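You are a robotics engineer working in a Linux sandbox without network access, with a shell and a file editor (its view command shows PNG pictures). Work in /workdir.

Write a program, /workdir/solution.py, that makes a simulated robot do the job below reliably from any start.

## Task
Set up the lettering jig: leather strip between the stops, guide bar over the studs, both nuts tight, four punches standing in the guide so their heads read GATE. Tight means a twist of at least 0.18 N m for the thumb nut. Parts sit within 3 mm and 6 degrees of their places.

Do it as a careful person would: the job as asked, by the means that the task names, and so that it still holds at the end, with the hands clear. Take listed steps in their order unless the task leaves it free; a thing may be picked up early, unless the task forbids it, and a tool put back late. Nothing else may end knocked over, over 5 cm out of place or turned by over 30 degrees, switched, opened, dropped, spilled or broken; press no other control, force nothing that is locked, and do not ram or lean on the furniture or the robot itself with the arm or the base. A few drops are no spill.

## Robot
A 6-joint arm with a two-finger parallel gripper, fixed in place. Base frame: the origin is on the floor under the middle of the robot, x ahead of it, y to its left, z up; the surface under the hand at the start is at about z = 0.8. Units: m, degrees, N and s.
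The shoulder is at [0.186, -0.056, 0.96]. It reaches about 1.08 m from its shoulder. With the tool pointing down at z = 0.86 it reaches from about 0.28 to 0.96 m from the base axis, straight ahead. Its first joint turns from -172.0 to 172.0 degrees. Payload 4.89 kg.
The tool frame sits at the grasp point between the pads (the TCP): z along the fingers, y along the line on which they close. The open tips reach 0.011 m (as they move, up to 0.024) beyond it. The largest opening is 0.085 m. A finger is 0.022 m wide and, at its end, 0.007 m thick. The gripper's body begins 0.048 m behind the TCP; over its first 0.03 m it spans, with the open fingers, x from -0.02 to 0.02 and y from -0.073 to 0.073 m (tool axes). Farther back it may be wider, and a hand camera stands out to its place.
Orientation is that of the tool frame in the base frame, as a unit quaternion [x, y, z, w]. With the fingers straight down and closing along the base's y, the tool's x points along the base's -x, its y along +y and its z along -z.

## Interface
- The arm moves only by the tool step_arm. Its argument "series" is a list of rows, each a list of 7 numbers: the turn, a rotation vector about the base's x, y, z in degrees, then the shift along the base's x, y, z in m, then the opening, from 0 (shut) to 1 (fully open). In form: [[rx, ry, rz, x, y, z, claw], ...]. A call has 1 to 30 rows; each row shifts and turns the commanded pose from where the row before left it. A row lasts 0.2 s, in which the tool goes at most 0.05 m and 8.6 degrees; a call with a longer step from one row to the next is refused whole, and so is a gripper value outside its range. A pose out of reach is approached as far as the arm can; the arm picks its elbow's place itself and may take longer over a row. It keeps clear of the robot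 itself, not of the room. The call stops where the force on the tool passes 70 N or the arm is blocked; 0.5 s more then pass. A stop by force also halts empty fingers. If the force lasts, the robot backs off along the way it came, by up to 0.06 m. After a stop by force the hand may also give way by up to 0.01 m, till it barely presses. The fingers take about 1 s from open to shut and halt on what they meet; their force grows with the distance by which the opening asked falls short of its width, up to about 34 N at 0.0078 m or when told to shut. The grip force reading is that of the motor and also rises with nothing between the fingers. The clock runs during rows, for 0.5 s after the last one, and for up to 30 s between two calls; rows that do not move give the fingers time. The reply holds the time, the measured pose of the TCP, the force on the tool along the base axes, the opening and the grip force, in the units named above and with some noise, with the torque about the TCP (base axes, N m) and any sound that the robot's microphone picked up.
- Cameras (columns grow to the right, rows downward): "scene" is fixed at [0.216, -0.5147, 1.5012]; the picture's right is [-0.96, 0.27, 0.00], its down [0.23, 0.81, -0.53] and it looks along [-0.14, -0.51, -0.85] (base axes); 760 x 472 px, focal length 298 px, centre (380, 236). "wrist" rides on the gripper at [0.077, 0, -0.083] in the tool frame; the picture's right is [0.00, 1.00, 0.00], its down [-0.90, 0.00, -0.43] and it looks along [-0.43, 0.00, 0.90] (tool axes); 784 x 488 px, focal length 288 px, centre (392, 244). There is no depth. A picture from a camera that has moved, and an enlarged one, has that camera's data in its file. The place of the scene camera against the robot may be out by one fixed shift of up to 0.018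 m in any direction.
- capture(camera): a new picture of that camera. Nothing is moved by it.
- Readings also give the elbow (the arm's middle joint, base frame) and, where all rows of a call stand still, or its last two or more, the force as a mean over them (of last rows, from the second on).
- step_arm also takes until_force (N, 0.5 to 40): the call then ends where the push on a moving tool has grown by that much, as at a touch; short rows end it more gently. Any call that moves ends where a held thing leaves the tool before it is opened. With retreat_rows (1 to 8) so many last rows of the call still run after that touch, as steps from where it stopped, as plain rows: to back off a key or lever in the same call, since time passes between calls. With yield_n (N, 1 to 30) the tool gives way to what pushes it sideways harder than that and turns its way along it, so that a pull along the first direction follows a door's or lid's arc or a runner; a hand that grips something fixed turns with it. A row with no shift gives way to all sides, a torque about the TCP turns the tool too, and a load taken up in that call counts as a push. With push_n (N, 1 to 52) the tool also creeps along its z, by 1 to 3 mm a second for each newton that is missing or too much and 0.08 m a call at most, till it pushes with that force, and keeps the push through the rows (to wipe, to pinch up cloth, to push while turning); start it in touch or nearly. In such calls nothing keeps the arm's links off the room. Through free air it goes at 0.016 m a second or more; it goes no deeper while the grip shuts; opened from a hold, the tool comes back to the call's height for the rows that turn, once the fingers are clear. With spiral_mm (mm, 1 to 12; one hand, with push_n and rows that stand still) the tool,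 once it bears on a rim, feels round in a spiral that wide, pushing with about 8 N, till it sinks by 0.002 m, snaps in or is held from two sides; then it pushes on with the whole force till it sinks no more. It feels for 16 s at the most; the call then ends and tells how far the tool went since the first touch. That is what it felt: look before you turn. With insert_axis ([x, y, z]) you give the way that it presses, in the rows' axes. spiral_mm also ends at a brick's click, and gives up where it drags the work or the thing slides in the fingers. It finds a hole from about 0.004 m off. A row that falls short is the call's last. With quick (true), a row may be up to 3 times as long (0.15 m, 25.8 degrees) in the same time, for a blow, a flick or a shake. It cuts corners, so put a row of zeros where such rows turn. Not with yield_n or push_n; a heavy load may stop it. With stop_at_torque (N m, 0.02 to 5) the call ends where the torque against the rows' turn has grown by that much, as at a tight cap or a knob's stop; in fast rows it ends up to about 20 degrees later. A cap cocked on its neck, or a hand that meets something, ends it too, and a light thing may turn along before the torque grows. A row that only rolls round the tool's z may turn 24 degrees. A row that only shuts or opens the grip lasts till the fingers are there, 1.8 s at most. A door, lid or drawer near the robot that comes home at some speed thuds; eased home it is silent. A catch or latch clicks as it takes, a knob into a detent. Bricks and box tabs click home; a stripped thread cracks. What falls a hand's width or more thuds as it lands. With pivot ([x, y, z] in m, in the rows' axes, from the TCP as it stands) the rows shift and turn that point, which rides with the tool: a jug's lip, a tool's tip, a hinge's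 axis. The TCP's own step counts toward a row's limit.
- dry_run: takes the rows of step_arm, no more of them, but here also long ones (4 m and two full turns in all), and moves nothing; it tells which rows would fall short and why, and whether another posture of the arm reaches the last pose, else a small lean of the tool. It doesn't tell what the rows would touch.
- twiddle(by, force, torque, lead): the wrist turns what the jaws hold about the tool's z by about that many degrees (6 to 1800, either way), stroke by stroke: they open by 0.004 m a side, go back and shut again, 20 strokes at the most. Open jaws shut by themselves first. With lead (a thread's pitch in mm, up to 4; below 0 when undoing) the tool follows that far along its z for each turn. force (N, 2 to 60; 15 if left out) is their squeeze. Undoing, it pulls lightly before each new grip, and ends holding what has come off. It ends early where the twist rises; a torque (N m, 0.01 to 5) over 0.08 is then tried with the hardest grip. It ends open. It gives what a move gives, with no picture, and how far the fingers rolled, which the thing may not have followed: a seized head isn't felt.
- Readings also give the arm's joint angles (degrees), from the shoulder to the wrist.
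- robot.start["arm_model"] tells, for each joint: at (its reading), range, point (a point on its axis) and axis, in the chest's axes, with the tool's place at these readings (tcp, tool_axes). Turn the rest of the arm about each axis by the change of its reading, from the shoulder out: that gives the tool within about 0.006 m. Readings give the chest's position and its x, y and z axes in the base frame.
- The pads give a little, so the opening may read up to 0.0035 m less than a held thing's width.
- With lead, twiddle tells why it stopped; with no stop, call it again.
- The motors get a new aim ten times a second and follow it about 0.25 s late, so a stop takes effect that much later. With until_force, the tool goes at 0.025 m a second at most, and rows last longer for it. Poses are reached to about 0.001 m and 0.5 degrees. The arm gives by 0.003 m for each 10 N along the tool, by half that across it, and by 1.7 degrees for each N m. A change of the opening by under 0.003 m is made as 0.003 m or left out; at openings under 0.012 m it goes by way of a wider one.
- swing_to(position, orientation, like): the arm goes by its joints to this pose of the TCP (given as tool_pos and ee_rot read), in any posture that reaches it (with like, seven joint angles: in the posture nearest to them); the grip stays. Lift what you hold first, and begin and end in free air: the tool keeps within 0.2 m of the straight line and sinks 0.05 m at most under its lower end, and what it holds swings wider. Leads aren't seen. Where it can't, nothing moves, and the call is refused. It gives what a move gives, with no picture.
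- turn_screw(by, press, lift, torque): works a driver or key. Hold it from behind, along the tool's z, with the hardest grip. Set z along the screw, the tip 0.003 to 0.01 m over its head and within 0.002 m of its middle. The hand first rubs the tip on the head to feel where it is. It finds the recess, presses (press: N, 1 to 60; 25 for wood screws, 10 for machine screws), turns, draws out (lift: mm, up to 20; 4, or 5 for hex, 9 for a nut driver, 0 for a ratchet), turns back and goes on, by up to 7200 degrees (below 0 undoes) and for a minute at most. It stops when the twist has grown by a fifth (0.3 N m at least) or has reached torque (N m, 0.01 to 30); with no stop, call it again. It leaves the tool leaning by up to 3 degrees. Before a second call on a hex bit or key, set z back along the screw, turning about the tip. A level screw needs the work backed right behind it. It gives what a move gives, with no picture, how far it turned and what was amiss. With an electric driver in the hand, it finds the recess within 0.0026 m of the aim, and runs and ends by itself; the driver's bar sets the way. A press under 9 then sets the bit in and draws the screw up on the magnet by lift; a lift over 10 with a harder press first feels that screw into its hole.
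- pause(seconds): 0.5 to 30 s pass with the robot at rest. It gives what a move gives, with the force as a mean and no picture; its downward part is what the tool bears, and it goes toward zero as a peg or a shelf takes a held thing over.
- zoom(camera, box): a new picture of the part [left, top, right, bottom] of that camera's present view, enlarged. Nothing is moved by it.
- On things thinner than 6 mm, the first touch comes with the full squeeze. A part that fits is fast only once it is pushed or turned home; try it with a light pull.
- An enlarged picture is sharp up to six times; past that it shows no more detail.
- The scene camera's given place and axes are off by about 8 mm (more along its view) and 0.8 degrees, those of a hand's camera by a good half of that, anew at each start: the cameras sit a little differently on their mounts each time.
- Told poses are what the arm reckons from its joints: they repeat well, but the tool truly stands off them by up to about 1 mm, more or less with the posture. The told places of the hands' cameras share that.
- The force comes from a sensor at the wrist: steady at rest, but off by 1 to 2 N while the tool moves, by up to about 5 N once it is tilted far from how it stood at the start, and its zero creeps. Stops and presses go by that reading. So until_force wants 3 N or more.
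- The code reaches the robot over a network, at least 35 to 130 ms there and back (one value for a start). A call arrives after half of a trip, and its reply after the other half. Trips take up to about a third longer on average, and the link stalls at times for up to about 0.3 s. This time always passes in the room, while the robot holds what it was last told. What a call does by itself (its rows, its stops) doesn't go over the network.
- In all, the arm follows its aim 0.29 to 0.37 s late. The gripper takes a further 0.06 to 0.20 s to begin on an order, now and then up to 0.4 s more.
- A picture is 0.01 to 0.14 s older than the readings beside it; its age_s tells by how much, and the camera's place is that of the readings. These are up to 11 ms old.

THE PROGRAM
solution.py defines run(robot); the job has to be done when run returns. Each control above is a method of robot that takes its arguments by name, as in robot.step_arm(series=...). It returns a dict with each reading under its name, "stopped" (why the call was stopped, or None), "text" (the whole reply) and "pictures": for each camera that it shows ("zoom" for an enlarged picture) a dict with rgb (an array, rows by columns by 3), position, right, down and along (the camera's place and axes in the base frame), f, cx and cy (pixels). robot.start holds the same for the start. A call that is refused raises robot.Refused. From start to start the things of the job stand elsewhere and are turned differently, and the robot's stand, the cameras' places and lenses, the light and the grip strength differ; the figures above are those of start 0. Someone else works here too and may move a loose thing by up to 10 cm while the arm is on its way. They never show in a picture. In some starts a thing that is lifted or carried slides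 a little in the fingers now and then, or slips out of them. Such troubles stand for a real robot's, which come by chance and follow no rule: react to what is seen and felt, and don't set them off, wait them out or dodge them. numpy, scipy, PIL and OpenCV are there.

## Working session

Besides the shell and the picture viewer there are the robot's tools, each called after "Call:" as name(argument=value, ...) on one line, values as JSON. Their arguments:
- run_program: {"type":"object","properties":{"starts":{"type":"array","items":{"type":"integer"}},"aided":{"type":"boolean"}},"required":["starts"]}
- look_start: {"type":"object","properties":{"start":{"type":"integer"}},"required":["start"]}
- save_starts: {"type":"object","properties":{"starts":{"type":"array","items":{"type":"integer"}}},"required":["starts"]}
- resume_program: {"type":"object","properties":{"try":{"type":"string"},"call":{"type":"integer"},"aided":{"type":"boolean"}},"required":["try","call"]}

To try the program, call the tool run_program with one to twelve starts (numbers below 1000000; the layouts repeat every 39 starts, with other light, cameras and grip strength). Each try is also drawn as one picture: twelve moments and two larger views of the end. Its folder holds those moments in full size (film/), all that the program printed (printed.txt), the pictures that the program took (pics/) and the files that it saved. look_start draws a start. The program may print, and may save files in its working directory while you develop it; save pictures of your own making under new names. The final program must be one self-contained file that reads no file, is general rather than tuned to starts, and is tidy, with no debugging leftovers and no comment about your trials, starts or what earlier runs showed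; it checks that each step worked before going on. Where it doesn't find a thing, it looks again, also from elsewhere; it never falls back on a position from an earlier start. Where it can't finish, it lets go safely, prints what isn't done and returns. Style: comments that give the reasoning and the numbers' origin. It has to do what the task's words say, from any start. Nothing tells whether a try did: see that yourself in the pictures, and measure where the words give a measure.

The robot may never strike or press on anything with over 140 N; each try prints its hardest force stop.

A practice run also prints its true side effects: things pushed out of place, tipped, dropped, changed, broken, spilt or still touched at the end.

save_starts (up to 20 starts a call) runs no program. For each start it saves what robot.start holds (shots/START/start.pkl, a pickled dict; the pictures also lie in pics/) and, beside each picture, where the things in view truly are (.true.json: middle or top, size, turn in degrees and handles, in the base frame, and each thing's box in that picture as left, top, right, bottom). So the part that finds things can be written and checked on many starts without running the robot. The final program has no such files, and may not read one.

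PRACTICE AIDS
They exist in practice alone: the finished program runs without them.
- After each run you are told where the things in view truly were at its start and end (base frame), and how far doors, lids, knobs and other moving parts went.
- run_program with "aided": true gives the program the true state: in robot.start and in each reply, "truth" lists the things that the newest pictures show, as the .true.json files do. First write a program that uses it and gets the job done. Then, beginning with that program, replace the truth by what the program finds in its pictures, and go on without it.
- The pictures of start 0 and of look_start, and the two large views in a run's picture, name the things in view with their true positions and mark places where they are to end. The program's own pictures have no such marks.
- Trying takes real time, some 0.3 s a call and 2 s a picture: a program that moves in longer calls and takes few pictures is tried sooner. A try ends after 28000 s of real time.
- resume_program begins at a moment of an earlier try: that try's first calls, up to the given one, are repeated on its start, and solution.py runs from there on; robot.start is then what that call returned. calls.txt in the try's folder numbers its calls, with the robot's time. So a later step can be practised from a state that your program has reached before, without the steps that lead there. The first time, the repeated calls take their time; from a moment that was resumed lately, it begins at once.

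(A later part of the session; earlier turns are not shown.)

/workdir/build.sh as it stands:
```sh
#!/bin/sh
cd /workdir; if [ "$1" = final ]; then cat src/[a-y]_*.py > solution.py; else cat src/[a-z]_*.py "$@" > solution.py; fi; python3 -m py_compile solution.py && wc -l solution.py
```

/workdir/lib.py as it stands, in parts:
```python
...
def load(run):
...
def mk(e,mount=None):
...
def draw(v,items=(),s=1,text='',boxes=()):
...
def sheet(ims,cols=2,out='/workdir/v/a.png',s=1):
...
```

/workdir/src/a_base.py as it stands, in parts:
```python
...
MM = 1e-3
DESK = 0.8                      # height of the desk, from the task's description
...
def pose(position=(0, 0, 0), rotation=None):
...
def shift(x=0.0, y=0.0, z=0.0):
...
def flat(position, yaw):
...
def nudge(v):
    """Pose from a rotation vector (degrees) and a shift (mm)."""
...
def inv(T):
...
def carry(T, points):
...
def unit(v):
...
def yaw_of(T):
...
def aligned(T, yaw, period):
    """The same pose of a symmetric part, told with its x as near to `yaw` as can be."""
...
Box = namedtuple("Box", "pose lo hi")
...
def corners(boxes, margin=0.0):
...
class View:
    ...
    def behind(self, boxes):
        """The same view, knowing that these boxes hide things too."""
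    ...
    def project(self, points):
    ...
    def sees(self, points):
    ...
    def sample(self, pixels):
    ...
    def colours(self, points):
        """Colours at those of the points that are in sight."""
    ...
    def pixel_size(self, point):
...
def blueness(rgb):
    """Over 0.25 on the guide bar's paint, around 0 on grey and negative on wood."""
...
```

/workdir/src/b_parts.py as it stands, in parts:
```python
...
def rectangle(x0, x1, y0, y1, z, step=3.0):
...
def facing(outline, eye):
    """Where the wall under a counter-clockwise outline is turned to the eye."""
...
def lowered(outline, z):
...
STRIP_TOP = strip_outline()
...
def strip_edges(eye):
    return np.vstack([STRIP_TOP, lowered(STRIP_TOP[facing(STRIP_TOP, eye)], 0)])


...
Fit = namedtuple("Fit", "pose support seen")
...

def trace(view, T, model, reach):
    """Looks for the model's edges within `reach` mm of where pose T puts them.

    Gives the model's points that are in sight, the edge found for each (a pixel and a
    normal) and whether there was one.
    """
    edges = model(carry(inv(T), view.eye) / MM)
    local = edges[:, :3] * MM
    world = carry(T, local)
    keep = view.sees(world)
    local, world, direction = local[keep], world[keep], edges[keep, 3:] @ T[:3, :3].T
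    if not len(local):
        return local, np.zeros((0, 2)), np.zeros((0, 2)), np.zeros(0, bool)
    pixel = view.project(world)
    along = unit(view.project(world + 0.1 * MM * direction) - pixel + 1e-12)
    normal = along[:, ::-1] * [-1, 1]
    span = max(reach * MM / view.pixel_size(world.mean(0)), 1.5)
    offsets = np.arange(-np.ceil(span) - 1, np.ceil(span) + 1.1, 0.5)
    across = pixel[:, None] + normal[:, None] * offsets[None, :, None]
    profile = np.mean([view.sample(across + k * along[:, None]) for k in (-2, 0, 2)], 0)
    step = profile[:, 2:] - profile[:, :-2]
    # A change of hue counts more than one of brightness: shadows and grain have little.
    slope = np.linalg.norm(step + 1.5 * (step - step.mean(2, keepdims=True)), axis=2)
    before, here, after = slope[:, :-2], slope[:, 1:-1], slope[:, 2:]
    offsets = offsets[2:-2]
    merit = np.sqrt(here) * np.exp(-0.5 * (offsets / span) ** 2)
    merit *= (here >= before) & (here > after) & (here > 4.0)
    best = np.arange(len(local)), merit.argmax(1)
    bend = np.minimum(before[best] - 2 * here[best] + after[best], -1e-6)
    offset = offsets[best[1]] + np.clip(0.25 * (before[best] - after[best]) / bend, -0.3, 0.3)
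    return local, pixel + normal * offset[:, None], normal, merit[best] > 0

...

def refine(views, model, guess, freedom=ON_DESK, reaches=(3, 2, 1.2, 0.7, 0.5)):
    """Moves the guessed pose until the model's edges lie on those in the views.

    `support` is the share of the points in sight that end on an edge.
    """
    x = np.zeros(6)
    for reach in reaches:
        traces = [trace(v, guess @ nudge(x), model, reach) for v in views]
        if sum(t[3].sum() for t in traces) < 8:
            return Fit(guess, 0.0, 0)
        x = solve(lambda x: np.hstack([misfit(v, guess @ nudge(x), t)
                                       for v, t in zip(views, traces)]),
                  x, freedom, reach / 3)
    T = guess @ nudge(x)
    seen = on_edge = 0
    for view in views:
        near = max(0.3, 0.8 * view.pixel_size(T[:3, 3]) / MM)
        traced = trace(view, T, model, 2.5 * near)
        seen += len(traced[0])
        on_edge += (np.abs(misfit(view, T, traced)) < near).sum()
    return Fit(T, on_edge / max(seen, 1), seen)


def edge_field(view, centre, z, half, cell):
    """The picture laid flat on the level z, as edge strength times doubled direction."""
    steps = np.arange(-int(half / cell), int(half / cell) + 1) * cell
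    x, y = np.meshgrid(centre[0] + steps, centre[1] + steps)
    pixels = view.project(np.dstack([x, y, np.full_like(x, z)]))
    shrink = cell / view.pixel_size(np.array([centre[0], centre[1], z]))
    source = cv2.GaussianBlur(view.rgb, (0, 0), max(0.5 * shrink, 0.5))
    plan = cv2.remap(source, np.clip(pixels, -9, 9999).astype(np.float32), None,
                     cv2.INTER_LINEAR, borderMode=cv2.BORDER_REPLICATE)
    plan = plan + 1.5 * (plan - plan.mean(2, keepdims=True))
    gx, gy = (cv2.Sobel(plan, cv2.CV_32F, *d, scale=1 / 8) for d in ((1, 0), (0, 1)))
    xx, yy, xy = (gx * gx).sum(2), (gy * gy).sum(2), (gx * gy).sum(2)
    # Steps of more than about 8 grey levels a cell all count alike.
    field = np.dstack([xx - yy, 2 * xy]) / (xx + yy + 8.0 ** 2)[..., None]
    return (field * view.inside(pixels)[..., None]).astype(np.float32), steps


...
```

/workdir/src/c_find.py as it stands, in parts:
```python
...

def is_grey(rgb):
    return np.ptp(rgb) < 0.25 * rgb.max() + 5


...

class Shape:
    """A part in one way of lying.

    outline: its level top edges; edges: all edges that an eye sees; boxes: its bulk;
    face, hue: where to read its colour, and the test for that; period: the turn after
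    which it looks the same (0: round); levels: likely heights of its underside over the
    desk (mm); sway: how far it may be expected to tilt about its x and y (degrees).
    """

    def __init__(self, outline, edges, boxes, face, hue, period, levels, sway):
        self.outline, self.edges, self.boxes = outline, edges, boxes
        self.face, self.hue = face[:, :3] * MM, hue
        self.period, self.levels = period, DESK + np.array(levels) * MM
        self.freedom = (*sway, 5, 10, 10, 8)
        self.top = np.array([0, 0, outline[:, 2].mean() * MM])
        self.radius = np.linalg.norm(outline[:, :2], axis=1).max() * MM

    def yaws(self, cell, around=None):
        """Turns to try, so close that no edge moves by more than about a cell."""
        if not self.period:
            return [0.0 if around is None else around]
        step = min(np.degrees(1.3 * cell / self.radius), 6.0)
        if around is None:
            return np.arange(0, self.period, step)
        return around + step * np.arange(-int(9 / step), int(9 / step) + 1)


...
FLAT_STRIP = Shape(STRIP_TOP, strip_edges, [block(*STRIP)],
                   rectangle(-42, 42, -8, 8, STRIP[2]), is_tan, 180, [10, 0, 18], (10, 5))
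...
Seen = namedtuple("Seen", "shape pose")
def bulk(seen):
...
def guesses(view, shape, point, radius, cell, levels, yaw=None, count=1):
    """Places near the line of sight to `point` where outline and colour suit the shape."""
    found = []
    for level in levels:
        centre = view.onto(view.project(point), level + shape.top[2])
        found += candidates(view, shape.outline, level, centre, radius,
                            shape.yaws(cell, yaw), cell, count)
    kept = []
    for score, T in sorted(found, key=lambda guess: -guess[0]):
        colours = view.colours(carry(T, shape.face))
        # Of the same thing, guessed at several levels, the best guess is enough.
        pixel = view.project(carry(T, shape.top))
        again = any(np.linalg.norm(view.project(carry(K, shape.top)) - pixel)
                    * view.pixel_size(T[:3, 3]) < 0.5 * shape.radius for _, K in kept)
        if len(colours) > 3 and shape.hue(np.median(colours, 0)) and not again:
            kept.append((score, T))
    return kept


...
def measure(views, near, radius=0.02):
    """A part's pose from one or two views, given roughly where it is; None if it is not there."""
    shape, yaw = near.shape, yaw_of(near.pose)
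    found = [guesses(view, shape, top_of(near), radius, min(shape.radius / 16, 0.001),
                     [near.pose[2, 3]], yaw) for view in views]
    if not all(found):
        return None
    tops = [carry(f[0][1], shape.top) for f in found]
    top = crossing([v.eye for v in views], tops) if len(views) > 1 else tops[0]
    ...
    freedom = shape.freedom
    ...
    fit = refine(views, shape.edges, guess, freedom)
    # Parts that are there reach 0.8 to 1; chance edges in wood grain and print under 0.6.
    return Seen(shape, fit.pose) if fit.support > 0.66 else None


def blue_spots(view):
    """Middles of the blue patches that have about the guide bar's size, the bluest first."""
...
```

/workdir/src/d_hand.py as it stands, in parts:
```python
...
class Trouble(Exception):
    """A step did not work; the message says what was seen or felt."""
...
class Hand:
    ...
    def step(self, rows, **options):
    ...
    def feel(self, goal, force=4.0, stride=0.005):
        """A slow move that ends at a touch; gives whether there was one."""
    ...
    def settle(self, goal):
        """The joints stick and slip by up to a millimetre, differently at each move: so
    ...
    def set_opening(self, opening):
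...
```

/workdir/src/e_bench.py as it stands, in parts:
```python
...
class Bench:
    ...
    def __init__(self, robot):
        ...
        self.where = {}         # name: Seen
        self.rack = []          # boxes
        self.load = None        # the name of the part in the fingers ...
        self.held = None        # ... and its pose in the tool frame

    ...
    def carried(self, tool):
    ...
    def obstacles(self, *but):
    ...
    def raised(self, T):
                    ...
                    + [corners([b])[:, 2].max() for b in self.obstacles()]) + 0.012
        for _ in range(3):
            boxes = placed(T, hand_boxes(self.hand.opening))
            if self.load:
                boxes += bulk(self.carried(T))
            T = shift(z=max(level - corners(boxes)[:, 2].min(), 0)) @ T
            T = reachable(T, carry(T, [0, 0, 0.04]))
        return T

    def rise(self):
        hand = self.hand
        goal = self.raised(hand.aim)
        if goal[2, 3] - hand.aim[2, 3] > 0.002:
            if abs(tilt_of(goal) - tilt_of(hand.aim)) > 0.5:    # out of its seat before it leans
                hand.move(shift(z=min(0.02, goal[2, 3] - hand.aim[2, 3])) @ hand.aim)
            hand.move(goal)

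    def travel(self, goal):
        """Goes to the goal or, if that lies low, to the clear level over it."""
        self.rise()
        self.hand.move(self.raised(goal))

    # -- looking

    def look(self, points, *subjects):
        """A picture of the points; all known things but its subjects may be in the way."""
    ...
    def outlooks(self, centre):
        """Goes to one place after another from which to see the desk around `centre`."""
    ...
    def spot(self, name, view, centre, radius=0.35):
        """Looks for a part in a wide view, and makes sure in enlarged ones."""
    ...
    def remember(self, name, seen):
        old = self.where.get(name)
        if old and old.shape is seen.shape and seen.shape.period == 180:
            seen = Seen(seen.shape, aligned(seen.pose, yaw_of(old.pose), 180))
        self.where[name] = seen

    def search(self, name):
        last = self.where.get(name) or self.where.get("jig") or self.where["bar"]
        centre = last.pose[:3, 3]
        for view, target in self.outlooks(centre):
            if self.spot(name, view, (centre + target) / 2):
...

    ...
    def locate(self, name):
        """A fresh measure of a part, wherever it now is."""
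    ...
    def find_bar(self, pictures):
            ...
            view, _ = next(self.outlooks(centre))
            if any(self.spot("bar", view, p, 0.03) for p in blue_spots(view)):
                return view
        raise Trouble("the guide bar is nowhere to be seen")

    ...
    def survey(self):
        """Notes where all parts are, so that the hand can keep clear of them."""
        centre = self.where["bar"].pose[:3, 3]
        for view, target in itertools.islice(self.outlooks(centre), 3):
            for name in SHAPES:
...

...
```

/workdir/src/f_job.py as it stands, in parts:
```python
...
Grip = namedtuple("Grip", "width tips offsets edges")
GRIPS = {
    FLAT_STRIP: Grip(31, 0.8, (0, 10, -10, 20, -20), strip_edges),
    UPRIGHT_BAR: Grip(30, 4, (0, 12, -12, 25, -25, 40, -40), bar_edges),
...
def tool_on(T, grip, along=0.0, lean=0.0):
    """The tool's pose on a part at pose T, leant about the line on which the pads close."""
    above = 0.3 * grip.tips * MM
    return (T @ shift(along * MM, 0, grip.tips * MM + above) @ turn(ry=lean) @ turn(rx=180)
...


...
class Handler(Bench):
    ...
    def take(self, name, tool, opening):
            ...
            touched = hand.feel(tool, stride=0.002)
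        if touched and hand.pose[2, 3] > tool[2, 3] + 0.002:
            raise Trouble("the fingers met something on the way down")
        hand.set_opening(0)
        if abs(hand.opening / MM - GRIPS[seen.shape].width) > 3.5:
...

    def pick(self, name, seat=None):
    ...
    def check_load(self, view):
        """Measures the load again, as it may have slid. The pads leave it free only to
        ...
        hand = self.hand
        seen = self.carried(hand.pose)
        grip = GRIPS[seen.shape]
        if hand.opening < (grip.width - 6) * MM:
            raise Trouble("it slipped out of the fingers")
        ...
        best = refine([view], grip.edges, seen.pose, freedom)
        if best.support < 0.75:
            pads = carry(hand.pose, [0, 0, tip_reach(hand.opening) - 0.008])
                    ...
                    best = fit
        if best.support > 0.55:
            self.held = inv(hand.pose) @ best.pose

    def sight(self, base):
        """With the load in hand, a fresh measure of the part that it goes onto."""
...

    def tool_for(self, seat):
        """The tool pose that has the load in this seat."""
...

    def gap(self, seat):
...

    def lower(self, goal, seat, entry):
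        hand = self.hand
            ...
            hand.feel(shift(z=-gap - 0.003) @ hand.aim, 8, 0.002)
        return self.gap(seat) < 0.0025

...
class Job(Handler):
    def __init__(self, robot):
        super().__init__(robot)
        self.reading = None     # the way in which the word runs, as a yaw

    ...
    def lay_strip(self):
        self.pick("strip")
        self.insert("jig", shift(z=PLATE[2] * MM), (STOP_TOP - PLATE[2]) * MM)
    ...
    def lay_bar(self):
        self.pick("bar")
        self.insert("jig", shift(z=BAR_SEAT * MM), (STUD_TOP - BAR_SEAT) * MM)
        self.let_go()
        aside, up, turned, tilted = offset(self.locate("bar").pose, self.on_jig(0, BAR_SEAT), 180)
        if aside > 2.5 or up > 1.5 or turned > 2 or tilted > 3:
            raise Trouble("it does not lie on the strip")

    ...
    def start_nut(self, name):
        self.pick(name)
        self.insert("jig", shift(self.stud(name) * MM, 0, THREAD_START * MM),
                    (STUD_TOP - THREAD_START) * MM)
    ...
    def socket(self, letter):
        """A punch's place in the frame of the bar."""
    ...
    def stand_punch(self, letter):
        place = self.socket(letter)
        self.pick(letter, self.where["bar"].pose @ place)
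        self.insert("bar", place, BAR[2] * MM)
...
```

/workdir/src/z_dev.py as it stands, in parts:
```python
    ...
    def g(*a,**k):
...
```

View /workdir/runs/010_start48/film.png

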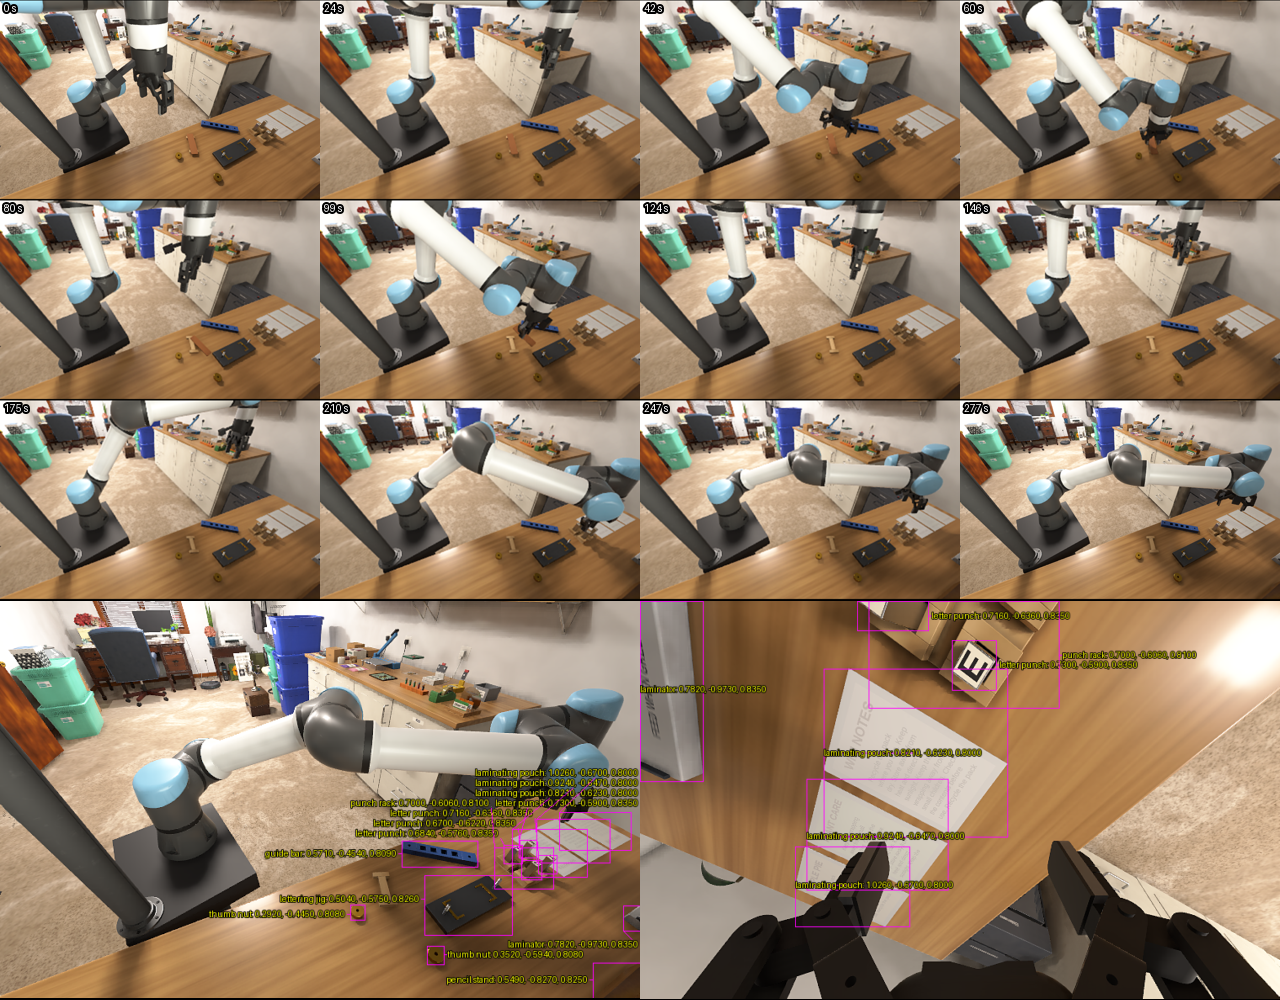

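```bash
cd /workdir && cat > show.py <<'E'
from lib import *
import sys
L,th=load(sys.argv[1]); s=float(sys.argv[2]); cols=int(sys.argv[3])
idx=[]
for a in sys.argv[4:]:
    idx+=list(range(int(a.split('-')[0]),int(a.split('-')[1])+1)) if '-' in a[1:] else [int(a)]
ims=[]
for i in idx:
    v=mk(L[i]); best={}
    for f in L[i].get('fits',[]):
        if f[0] not in best or f[3]>best[f[0]][3]: best[f[0]]=f
    im=draw(v,text=f"{i} {L[i]['tag']}")
    if not os.environ.get('RAW'):
      for k,f in enumerate(best.values()):
        w=v.behind([Box(*b) for b in f[4]]); e=globals()[f[0]](carry(inv(f[2]),v.eye)/MM); W=carry(f[2],e[:,:3]*MM); W=W[w.sees(W)]
        for a in v.project(W): cv2.circle(im,(int(round(a[0])),int(round(a[1]))),1,[(255,0,0),(0,255,0),(255,0,255)][k%3],-1)
    ims.append(im)
sheet(ims,cols,s=s)
E
python3 show.py 010 1 2 18 19 24 26
```

```text
(no output)
```

View /workdir/v/a.png

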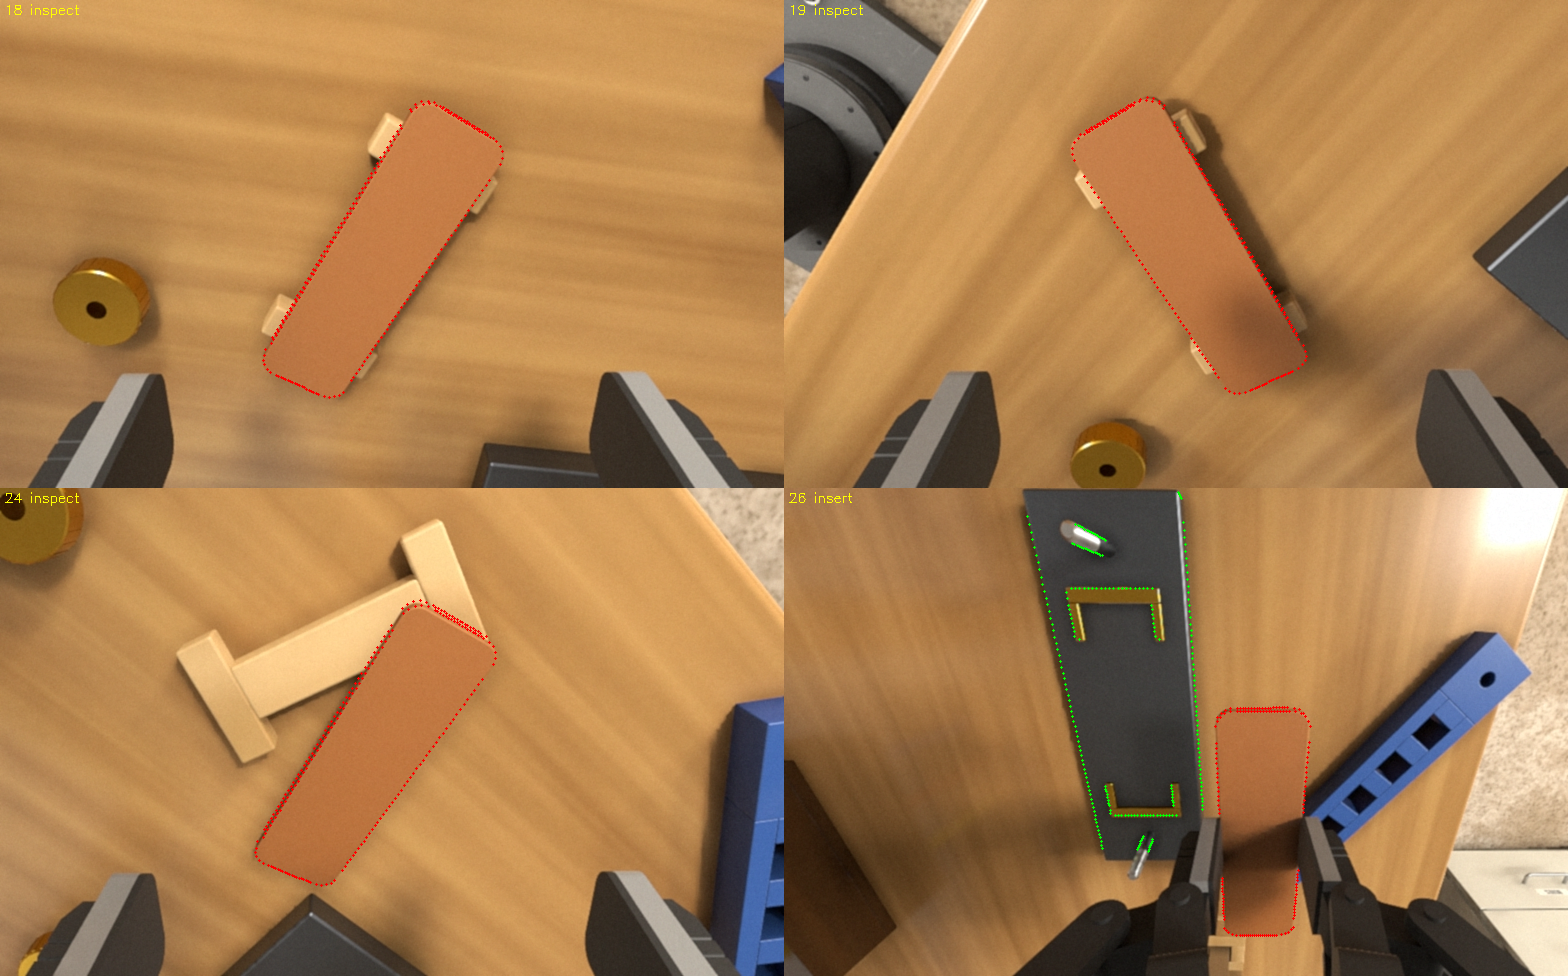

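```bash
cd /workdir && python3 - <<'E'
b=open('src/b_parts.py').read()
b=b.replace('''    return np.vstack([STRIP_TOP, lowered(STRIP_TOP[facing(STRIP_TOP, eye)], 0)])''','''    near = facing(STRIP_TOP, eye)
    return np.vstack([STRIP_TOP[~near], lowered(STRIP_TOP[near], 0)])''')
old=b[b.index("    T = guess @ nudge(x)\n    seen = on_edge = 0"):b.index("def edge_field")]
b=b.replace(old,'''    T = guess @ nudge(x)
    return Fit(T, *support(views, model, T))


''')
b=b.replace('''    `support` is the share of the points in sight that end on an edge.
''','''    Gives that pose with its support.
''')
b=b.replace('''def refine(views''','''def support(views, model, T):
    """How clearly (0 to 1) the model's edges show at pose T, and how many points are in sight.

    Edges along the part and across it count half each: wood grain runs only one way.
    """
    marks, lengthwise = [], []
    for view in views:
        edges = model(carry(inv(T), view.eye) / MM)
        edges = edges[view.sees(carry(T, edges[:, :3] * MM))]
        if not len(edges):
            continue
        pixel, along, normal = in_picture(view, T, edges)
        near = max(0.5 * MM / view.pixel_size(T[:3, 3]), 1.0)
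        spots = pixel[:, None] + normal[:, None] * np.linspace(-near, near, 5)[None, :, None]
        over, on = (contrast(view.sample(spots + d[:, None]) - view.sample(spots - d[:, None])) ** 2
                    for d in (1.5 * normal, 1.5 * along))
        # A step of 12 grey levels counts half.
        marks += list(((over - on) / (over + on + 12.0 ** 2)).max(1))
        lengthwise += list(np.abs(edges[:, 3]) > 0.7)
    marks, lengthwise = np.array(marks), np.array(lengthwise, bool)
    halves = [marks[half].mean() for half in (lengthwise, ~lengthwise) if half.any()]
    return float(np.mean(halves)) if halves else 0.0, len(marks)


def refine(views''')
old=b[b.index("    local = edges[:, :3] * MM\n"):b.index("    offsets = np.arange(-np.ceil(span)")]
b=b.replace(old,'''    edges = edges[view.sees(carry(T, edges[:, :3] * MM))]
    local = edges[:, :3] * MM
    if not len(local):
        return local, np.zeros((0, 2)), np.zeros((0, 2)), np.zeros(0, bool)
    pixel, along, normal = in_picture(view, T, edges)
    span = max(reach * MM / view.pixel_size(carry(T, local.mean(0))), 1.5)
''')
b=b.replace('''    step = profile[:, 2:] - profile[:, :-2]
    # A change of hue counts more than one of brightness: shadows and grain have little.
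    slope = np.linalg.norm(step + 1.5 * (step - step.mean(2, keepdims=True)), axis=2)
''','''    slope = contrast(profile[:, 2:] - profile[:, :-2])
''')
b=b.replace('''def trace(view''','''def contrast(step):
    """A change of hue counts more than one of brightness: shadows and grain have little."""
    return np.linalg.norm(step + 1.5 * (step - step.mean(-1, keepdims=True)), axis=-1)


def in_picture(view, T, edges):
    """Pixel, direction and normal of a model's edge points at pose T."""
    pixel = view.project(carry(T, edges[:, :3] * MM))
    along = unit(view.project(carry(T, (edges[:, :3] + 0.1 * edges[:, 3:]) * MM)) - pixel + 1e-12)
    return pixel, along, along[:, ::-1] * [-1, 1]


def trace(view''')
open('src/b_parts.py','w').write(b)
E
cat > t11.py <<'E'
from lib import *
L,th=load('010')
for i,e in enumerate(L):
    for f in e['fits'][:1]+[g for g in e['fits'][1:] if g[0]!=e['fits'][0][0]][:1]:
        v=mk(e).behind([Box(*b) for b in f[4]]); m=globals()[f[0]]
        r=refine([v],m,f[2],(3,3,3,3,3,3),(1.2,.7,.5))
        x=''
        if f[0]=='strip_edges':
            c=v.colours(carry(r.pose,FLAT_STRIP.face)); o=v.colours(carry(r.pose,rectangle(-60,60,-23,23,0)[:,:3]*MM))
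            if len(c): c0=np.median(c,0); o0=np.median(o,0); x='%s %s rg %.2f var %.3f'%(c0.round(),o0.round(),np.log(c0[0]/c0[1])-np.log(o0[0]/o0[1]),np.median(np.abs(np.diff(np.log(c[:,1]+5)))))
        print(i,f[0][:5],'%.2f -> %.2f'%(f[3],r.support),r.seen,x)
E
python3 t11.py | head -75
```

```text
1 bar_e 0.91 -> 0.98 314 
2 bar_e 0.97 -> 0.97 380 
3 bar_e 0.95 -> 0.98 364 
4 bar_e 0.91 -> 0.98 364 
5 bar_e 0.97 -> 0.97 364 
7 jig_e 0.76 -> 0.95 316 
8 strip 0.93 -> 0.92 150 [201. 128.  74.] [195. 141.  81.] rg 0.12 var 0.008
9 nut_e 0.94 -> 0.96 106 
10 nut_e 0.84 -> 0.94 106 
11 label 1.00 -> 0.99 48 
12 label 1.00 -> 0.99 48 
13 label 1.00 -> 0.99 48 
14 label 0.50 -> 0.50 48 
16 label 0.59 -> 0.70 46 
17 label 1.00 -> 0.96 48 
18 strip 0.72 -> 0.91 150 [196. 124.  70.] [187. 135.  78.] rg 0.13 var 0.006
19 strip 0.72 -> 0.85 150 [190. 121.  69.] [179. 129.  72.] rg 0.12 var 0.012
20 strip 0.08 -> 0.10 150 [192. 140.  80.] [186. 135.  77.] rg -0.01 var 0.012
21 strip 0.08 -> 0.11 150 [200. 149.  92.] [196. 147.  90.] rg 0.00 var 0.009
23 strip 0.83 -> 0.89 150 [185. 115.  63.] [197. 144.  84.] rg 0.17 var 0.008
24 strip 0.80 -> 0.87 150 [190. 117.  65.] [199. 145.  84.] rg 0.16 var 0.009
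25 strip 0.80 -> 0.90 150 [193. 121.  68.] [200. 145.  85.] rg 0.14 var 0.008
26 strip 0.86 -> 0.91 120 [144.  87.  48.] [183. 132.  81.] rg 0.18 var 0.037
26 jig_e 0.60 -> 0.94 246 
29 jig_e 0.81 -> 0.93 174 
30 strip 0.06 -> 0.04 100 [166. 116.  64.] [178. 127.  72.] rg 0.02 var 0.016
31 strip 0.06 -> 0.11 122 [192. 138.  82.] [198. 144.  85.] rg 0.01 var 0.024
33 strip 0.32 -> 0.27 59 [110.  72.  46.] [152. 105.  58.] rg 0.07 var 0.021
34 strip 0.37 -> 0.53 150 [240. 232. 220.] [209. 158.  95.] rg -0.25 var 0.005
35 strip 0.44 -> 0.51 135 [220. 213. 201.] [180. 132.  79.] rg -0.28 var 0.006
37 strip 0.61 -> 0.60 150 [50. 22.  5.] [60. 52. 47.] rg 0.68 var 0.038
38 strip 0.53 -> 0.40 150 [150. 104.  59.] [159. 132. 103.] rg 0.19 var 0.015
39 strip 0.51 -> 0.39 150 [236. 228. 216.] [209. 158.  95.] rg -0.25 var 0.005
41 strip 0.36 -> 0.50 92 [155. 108.  64.] [51. 47. 45.] rg 0.27 var 0.026
42 strip 0.58 -> 0.54 150 [105.  67.  43.] [164. 119.  71.] rg 0.12 var 0.016
44 strip 0.58 -> 0.61 125 [51. 23.  5.] [78. 70. 59.] rg 0.67 var 0.047
45 strip 0.51 -> 0.73 150 [247. 239. 226.] [216. 163.  97.] rg -0.25 var 0.004
46 strip 0.47 -> 0.49 150 [241. 236. 219.] [216. 162.  97.] rg -0.27 var 0.005
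47 strip 0.42 -> 0.44 150 [151. 104.  60.] [159. 133. 102.] rg 0.20 var 0.016
48 strip 0.42 -> 0.66 127 [215. 208. 197.] [208. 201. 190.] rg -0.00 var 0.010
50 strip 0.73 -> 0.53 150 [237. 229. 217.] [206. 155.  93.] rg -0.25 var 0.005
51 strip 0.43 -> 0.77 150 [243. 236. 224.] [206. 155.  92.] rg -0.26 var 0.006
52 strip 0.43 -> 0.77 150 [224. 218. 206.] [188. 142.  85.] rg -0.25 var 0.006
54 strip 0.62 -> 0.76 150 [238. 231. 219.] [201. 152.  89.] rg -0.26 var 0.006
55 strip 0.40 -> 0.72 150 [234. 226. 214.] [186. 135.  77.] rg -0.29 var 0.009
56 strip 0.66 -> 0.68 128 [195. 150.  95.] [201. 145.  83.] rg -0.06 var 0.064
58 strip 0.54 -> 0.44 150 [160. 112.  66.] [167. 141. 106.] rg 0.19 var 0.018
60 strip 0.60 -> 0.54 143 [235. 228. 215.] [200. 150.  89.] rg -0.26 var 0.004
61 strip 0.46 -> 0.33 150 [116.  74.  48.] [175. 125.  75.] rg 0.11 var 0.016
62 strip 0.49 -> 0.38 43 [86. 57. 33.] [ 73.  93. 155.] rg 0.65 var 0.019
64 strip 0.51 -> 0.73 150 [243. 235. 223.] [205. 154.  91.] rg -0.26 var 0.004
65 strip 0.41 -> 0.71 150 [241. 233. 220.] [192. 138.  80.] rg -0.30 var 0.010
66 strip 0.75 -> 0.40 65 [167. 120.  70.] [186. 136.  81.] rg 0.01 var 0.239
67 strip 0.66 -> 0.76 100 [112.  80.  46.] [183. 131.  75.] rg 0.00 var 0.346
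68 strip 0.66 -> 0.52 52 [93. 65. 33.] [118.  87.  51.] rg 0.06 var 0.108
69 strip 0.69 -> 0.54 51 [89. 62. 31.] [121.  85.  53.] rg 0.02 var 0.155
70 strip 0.69 -> 0.78 97 [124.  90.  53.] [186. 133.  75.] rg -0.02 var 0.393
71 strip 0.72 -> 0.86 97 [130.  97.  58.] [203. 146.  83.] rg -0.03 var 0.380
72 strip 0.72 -> 0.80 88 [100.  68.  35.] [147. 111.  71.] rg 0.09 var 0.124
73 strip 0.55 -> 0.51 29 [83. 56. 28.] [140. 105.  67.] rg 0.10 var 0.124
74 strip 0.55 -> 0.83 100 [140. 104.  64.] [190. 136.  77.] rg -0.04 var 0.345
76 strip 0.69 -> 0.66 150 [254. 252. 239.] [221. 166.  99.] rg -0.28 var 0.005
77 strip 0.46 -> 0.56 150 [230. 223. 211.] [195. 146.  87.] rg -0.26 var 0.005
78 strip 0.46 -> 0.57 150 [237. 230. 218.] [198. 149.  89.] rg -0.26 var 0.005
80 strip 0.62 -> 0.76 150 [252. 245. 231.] [213. 160.  94.] rg -0.26 var 0.005
81 strip 0.40 -> 0.72 150 [225. 218. 206.] [179. 129.  74.] rg -0.29 var 0.010
82 strip 0.58 -> 0.62 125 [202. 156.  97.] [185. 132.  75.] rg -0.08 var 0.027
84 strip 0.52 -> 0.40 150 [151. 106.  63.] [158. 133. 101.] rg 0.19 var 0.018
86 strip 0.66 -> 0.54 146 [242. 235. 222.] [206. 155.  93.] rg -0.26 var 0.004
87 strip 0.45 -> 0.77 150 [235. 229. 216.] [199. 149.  89.] rg -0.26 var 0.006
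88 strip 0.45 -> 0.77 150 [235. 229. 217.] [197. 148.  88.] rg -0.25 var 0.006
```

```bash
cd /workdir && python3 - <<'E'
c=open('src/c_find.py').read()
old=c[c.index("def is_grey"):c.index("class Shape:")]
c=c.replace(old,'''def is_grey(colours):
    rgb = np.median(colours, 0)
    return np.ptp(rgb) < 0.25 * rgb.max() + 5


def is_blue(colours):
    return blueness(np.median(colours, 0)) > 0.1


def is_leather(colours):
    """Plain tan: unlike the red fob's, its green stands well over its blue."""
    red, green, blue = np.median(colours, 0)
    plain = np.median(np.abs(np.diff(np.log(colours[:, 1] + 5)))) < 0.06
    return plain and blue < 0.75 * red and 0 <= red - green < 3.2 * (green - blue)


def is_metal(colours):
    """Brass and steel mirror the room, so they may be anything but blue."""
    return blueness(np.median(colours, 0)) < 0.08


def is_white(colours):
    rgb = np.median(colours, 0)
    return np.ptp(rgb) < 0.35 * rgb.max() and rgb.max() > 60


''')
c=c.replace("is_tan","is_leather").replace("is_warm","is_metal").replace("is_pale","is_white")
c=c.replace('''        colours = view.colours(carry(T, shape.face))
''','')
c=c.replace("if len(colours) > 3 and shape.hue(np.median(colours, 0)) and not again:","if not again and shape.coloured(view, T):")
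c=c.replace('''    def yaws(self''','''    def coloured(self, view, T):
        colours = view.colours(carry(T, self.face))
        return len(colours) > 0.2 * len(self.face) and self.hue(colours)

    def yaws(self''')
c=c.replace('''    # Parts that are there reach 0.8 to 1; chance edges in wood grain and print under 0.6.
    return Seen(shape, fit.pose) if fit.support > 0.66 else None''','''    # Parts that are there reach 0.85 to 1; wood grain and print stay under 0.7.
    there = (fit.support > 0.72 and fit.pose[2, 3] > DESK - 0.012
             and any(shape.coloured(view, fit.pose) for view in views))
    return Seen(shape, fit.pose) if there else None''')
open('src/c_find.py','w').write(c)

e=open('src/e_bench.py').read()
e=e.replace('''        self.rack = []          # boxes
''','''        self.lost = {}          # name: the place where it fell
        self.rack = []          # boxes
''')
e=e.replace('''        last = self.where.get(name) or self.where.get("jig") or self.where["bar"]
        centre = last.pose[:3, 3]
''','''        if name in self.where:
            self.lost[name] = self.where.pop(name).pose[:3, 3]
        centre = self.lost.get(name, self.middle)
''')
e=e.replace('''        old = self.where.get(name)
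        if old and old.shape is seen.shape and seen.shape.period == 180:
            seen = Seen(seen.shape, aligned(seen.pose, yaw_of(old.pose), 180))
        self.where[name] = seen
''','''        """Jig and bar look the same from both ends; their x is kept the same way round."""
        if name in ("jig", "bar"):
            seen = Seen(seen.shape, aligned(seen.pose, self.yaws.get(name, 0), 180))
            self.yaws[name] = yaw_of(seen.pose)
        self.where[name] = seen
''')
e=e.replace('''        self.load = None        # the name''','''        self.yaws = {}          # name: the way in which its x last pointed
        self.middle = None      # where to begin a search
        self.load = None        # the name''')
e=e.replace('''            if any(self.spot("bar", view, p, 0.03) for p in blue_spots(view)):
                return view''','''            if any(self.spot("bar", view, p, 0.03) for p in blue_spots(view)):
                self.middle = self.where["bar"].pose[:3, 3]
                return''')
e=e.replace('''        centre = self.where["bar"].pose[:3, 3]
        for view, target in itertools.islice(self.outlooks(centre), 3):''','''        for view, target in itertools.islice(self.outlooks(self.middle), 3):''')
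open('src/e_bench.py','w').write(e)

f=open('src/f_job.py').read()
f=f.replace("FLAT_STRIP: Grip(31, 0.8,","FLAT_STRIP: Grip(31, -1.5,")
f=f.replace("above = 0.3 * grip.tips * MM","above = 0.3 * max(grip.tips, 0) * MM")
f=f.replace('''        if touched and hand.pose[2, 3] > tool[2, 3] + 0.002:
            raise Trouble("the fingers met something on the way down")
        hand.set_opening(0)''','''        # Beside a strip that lies flat the tips stop on the desk, which is deep enough.
        if touched and hand.pose[2, 3] > tool[2, 3] + 0.0025:
            raise Trouble("the fingers met something on the way down")
        hand.set_opening(0)''')
old=f[f.index("    def sight(self, base):"):f.index("    def tool_for(self, seat):")]
f=f.replace(old,'')
old=f[f.index("        for _ in range(3):\n            self.sight(base)"):f.index("    def lower(self")]
f=f.replace(old,'''        for _ in range(3):
            seat = self.where[base].pose @ place
            self.travel(self.tool_for(seat))
            if hand.feel(shift(z=entry + 0.005) @ self.tool_for(seat)):
                self.rise()
            # Load and base in one close picture: the camera's errors cancel.
            view = hand.look(corners(bulk(self.carried(hand.pose)), 0.025))
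            self.check_load(view)
            view = view.behind(self.obstacles(base) + bulk(self.carried(hand.pose)))
            shape, T = self.where[base]
            fit = refine([view], shape.edges, T, (0, 0, 0.2, 0.5, 0.5, 0), (1.2, 0.7, 0.5))
            if fit.support < 0.55:
                raise Trouble(f"the {base} is no longer where it was")
            self.where[base] = Seen(shape, fit.pose)
            seat = fit.pose @ place
            goal = self.tool_for(seat)
            if not hand.feel(shift(z=entry + 0.003) @ goal):
                hand.settle(hand.aim)
                if self.lower(goal, seat, entry):
                    return
        raise Trouble("it does not go into its place")

''')
f=f.replace("return self.gap(seat) < 0.0025","return self.gap(seat) < 0.004")
f=f.replace('''            seen = self.carried(hand.pose)
            self.where[self.load] = Seen(seen.shape, flat((*seen.pose[:2, 3], DESK), 0))
''','''            del self.where[self.load]
            self.lost[self.load] = hand.pose[:3, 3]
''')
f=f.replace('''        self.pick("strip")''','''        self.locate("jig")
        self.pick("strip")''').replace('''        self.pick("bar")''','''        self.locate("jig")
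        self.pick("bar")''').replace('''        self.pick(name)
''','''        self.locate("jig")
        self.pick(name)
''').replace('''        place = self.socket(letter)
''','''        self.locate("bar")
        place = self.socket(letter)
''').replace('''        self.locate("bar")
        self.reading''','''        self.reading''')
f=f.replace('''        self.locate("jig")
        self.pick("strip")''','''        self.locate("jig")
        self.pick("strip")''')
f=f.replace("if best.support < 0.75:","if best.support < 0.8:").replace("if best.support > 0.55:","if best.support > 0.6:")
open('src/f_job.py','w').write(f)
E
./build.sh
```

```text
1513 solution.py
```

Call:
run_program(starts=[48,39])

```text
start 48: the program ran to its end; ended at 245 s after 166 calls; force stops 2, the hardest at 90 N; side effects: none; picture: runs/011_start48/film.png
truly, at the start (base frame, m): lettering jig middle [0.504, -0.575, 0.826], turned 167.0 degrees; leather strip middle [0.382, -0.439, 0.812], turned -125.0 degrees; guide bar middle [0.571, -0.454, 0.809], turned -51.0 degrees; letter punch middle [0.672, -0.623, 0.835], turned 164.0 degrees; letter punch middle [0.685, -0.577, 0.835], turned 164.0 degrees; letter punch middle [0.718, -0.636, 0.835], turned 164.0 degrees; letter punch middle [0.731, -0.59, 0.835], turned 164.0 degrees; thumb nut middle [0.352, -0.594, 0.808], turned 86.0 degrees; thumb nut middle [0.292, -0.445, 0.808], turned -44.0 degrees; wooden rest middle [0.382, -0.439, 0.805], turned -125.0 degrees; badge blank middle [0.171, -0.637, 0.803], turned 167.0 degrees; badge blank middle [0.103, -0.622, 0.803], turned 167.0 degrees; badge blank middle [0.24, -0.653, 0.803], turned 167.0 degrees
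truly, at the end (base frame, m): lettering jig middle [0.501, -0.588, 0.826], turned 168.0 degrees; leather strip middle [0.5, -0.6, 0.819], turned -11.0 degrees; guide bar middle [0.571, -0.454, 0.809], turned -51.0 degrees; letter punch middle [0.672, -0.623, 0.835], turned 164.0 degrees; letter punch middle [0.718, -0.636, 0.835], turned 164.0 degrees; thumb nut middle [0.352, -0.594, 0.808], turned 86.0 degrees; thumb nut middle [0.292, -0.445, 0.808], turned -44.0 degrees; wooden rest middle [0.382, -0.439, 0.805], turned -125.0 degrees; punch rack middle [0.701, -0.606, 0.81], turned 164.0 degrees; pencil middle [0.505, -0.817, 0.895], turned -13.0 degrees; pencil middle [0.548, -0.827, 0.895], turned -13.0 degrees; leather key fob middle [0.412, -0.795, 0.802], turned 167.0 degrees; pencil stand middle [0.549, -0.827, 0.825], turned 167.0 degrees; leather key fob middle [0.354, -0.782, 0.802], turned 167.0 degrees; pencil middle [0.592, -0.837, 0.895], turned -13.0 degrees; laminating pouch middle [0.821, -0.623, 0.8], turned 167.0 degrees
lay_strip : it does not lie flat between the stops
lay_strip : the fingers closed to 0 mm
lay_strip : the fingers closed to 0 mm
lay_strip : the fingers closed to 0 mm
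lay_strip : the fingers closed to 0 mm
lay_strip : the fingers closed to 0 mm
not done: the fingers closed to 0 mm

start 39: the program ran to its end; ended at 470 s after 336 calls; force stops 0; side effects: none; picture: runs/011_start39/film.png
truly, at the start (base frame, m): lettering jig middle [0.377, -0.684, 0.826], turned -2.0 degrees; leather strip middle [0.154, -0.602, 0.812], turned -76.0 degrees; guide bar middle [0.401, -0.559, 0.809], turned -161.0 degrees; letter punch middle [0.515, -0.699, 0.835], turned 171.0 degrees; letter punch middle [0.522, -0.651, 0.835], turned 171.0 degrees; letter punch middle [0.562, -0.706, 0.835], turned 171.0 degrees; letter punch middle [0.57, -0.659, 0.835], turned 171.0 degrees; thumb nut middle [0.294, -0.773, 0.808], turned -58.0 degrees; thumb nut middle [0.178, -0.754, 0.808], turned -29.0 degrees; wooden rest middle [0.154, -0.602, 0.805], turned -76.0 degrees; badge blank middle [-0.026, -0.723, 0.803], turned 168.0 degrees; badge blank middle [0.042, -0.737, 0.803], turned 168.0 degrees; badge blank middle [0.111, -0.751, 0.803], turned 168.0 degrees; booklet middle [-0.148, -0.718, 0.802], turned 168.0 degrees
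truly, at the end (base frame, m): lettering jig middle [0.377, -0.684, 0.826], turned -2.0 degrees; leather strip middle [0.376, -0.685, 0.819], turned -1.0 degrees; guide bar middle [0.377, -0.683, 0.829], turned 178.0 degrees; letter punch middle [0.515, -0.699, 0.835], turned 171.0 degrees; letter punch middle [0.522, -0.651, 0.835], turned 171.0 degrees; letter punch middle [0.562, -0.706, 0.835], turned 171.0 degrees; letter punch middle [0.57, -0.659, 0.835], turned 171.0 degrees; thumb nut middle [0.294, -0.773, 0.808], turned -58.0 degrees; thumb nut middle [0.178, -0.754, 0.808], turned -29.0 degrees; punch rack middle [0.542, -0.679, 0.81], turned 171.0 degrees; pencil middle [0.38, -0.908, 0.895], turned -12.0 degrees; pencil middle [0.424, -0.917, 0.895], turned -12.0 degrees; wooden rest middle [0.154, -0.602, 0.805], turned -76.0 degrees; leather key fob middle [0.287, -0.889, 0.802], turned 168.0 degrees; pencil middle [0.468, -0.926, 0.895], turned -12.0 degrees; pencil stand middle [0.424, -0.917, 0.825], turned 168.0 degrees
lay_bar : it slipped out of the fingers
lay_bar : it does not lie on the strip
lay_bar : it does not lie on the strip
lay_bar : it does not lie on the strip
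lay_bar : it does not lie on the strip
lay_bar : it does not lie on the strip
not done: it does not lie on the strip
```

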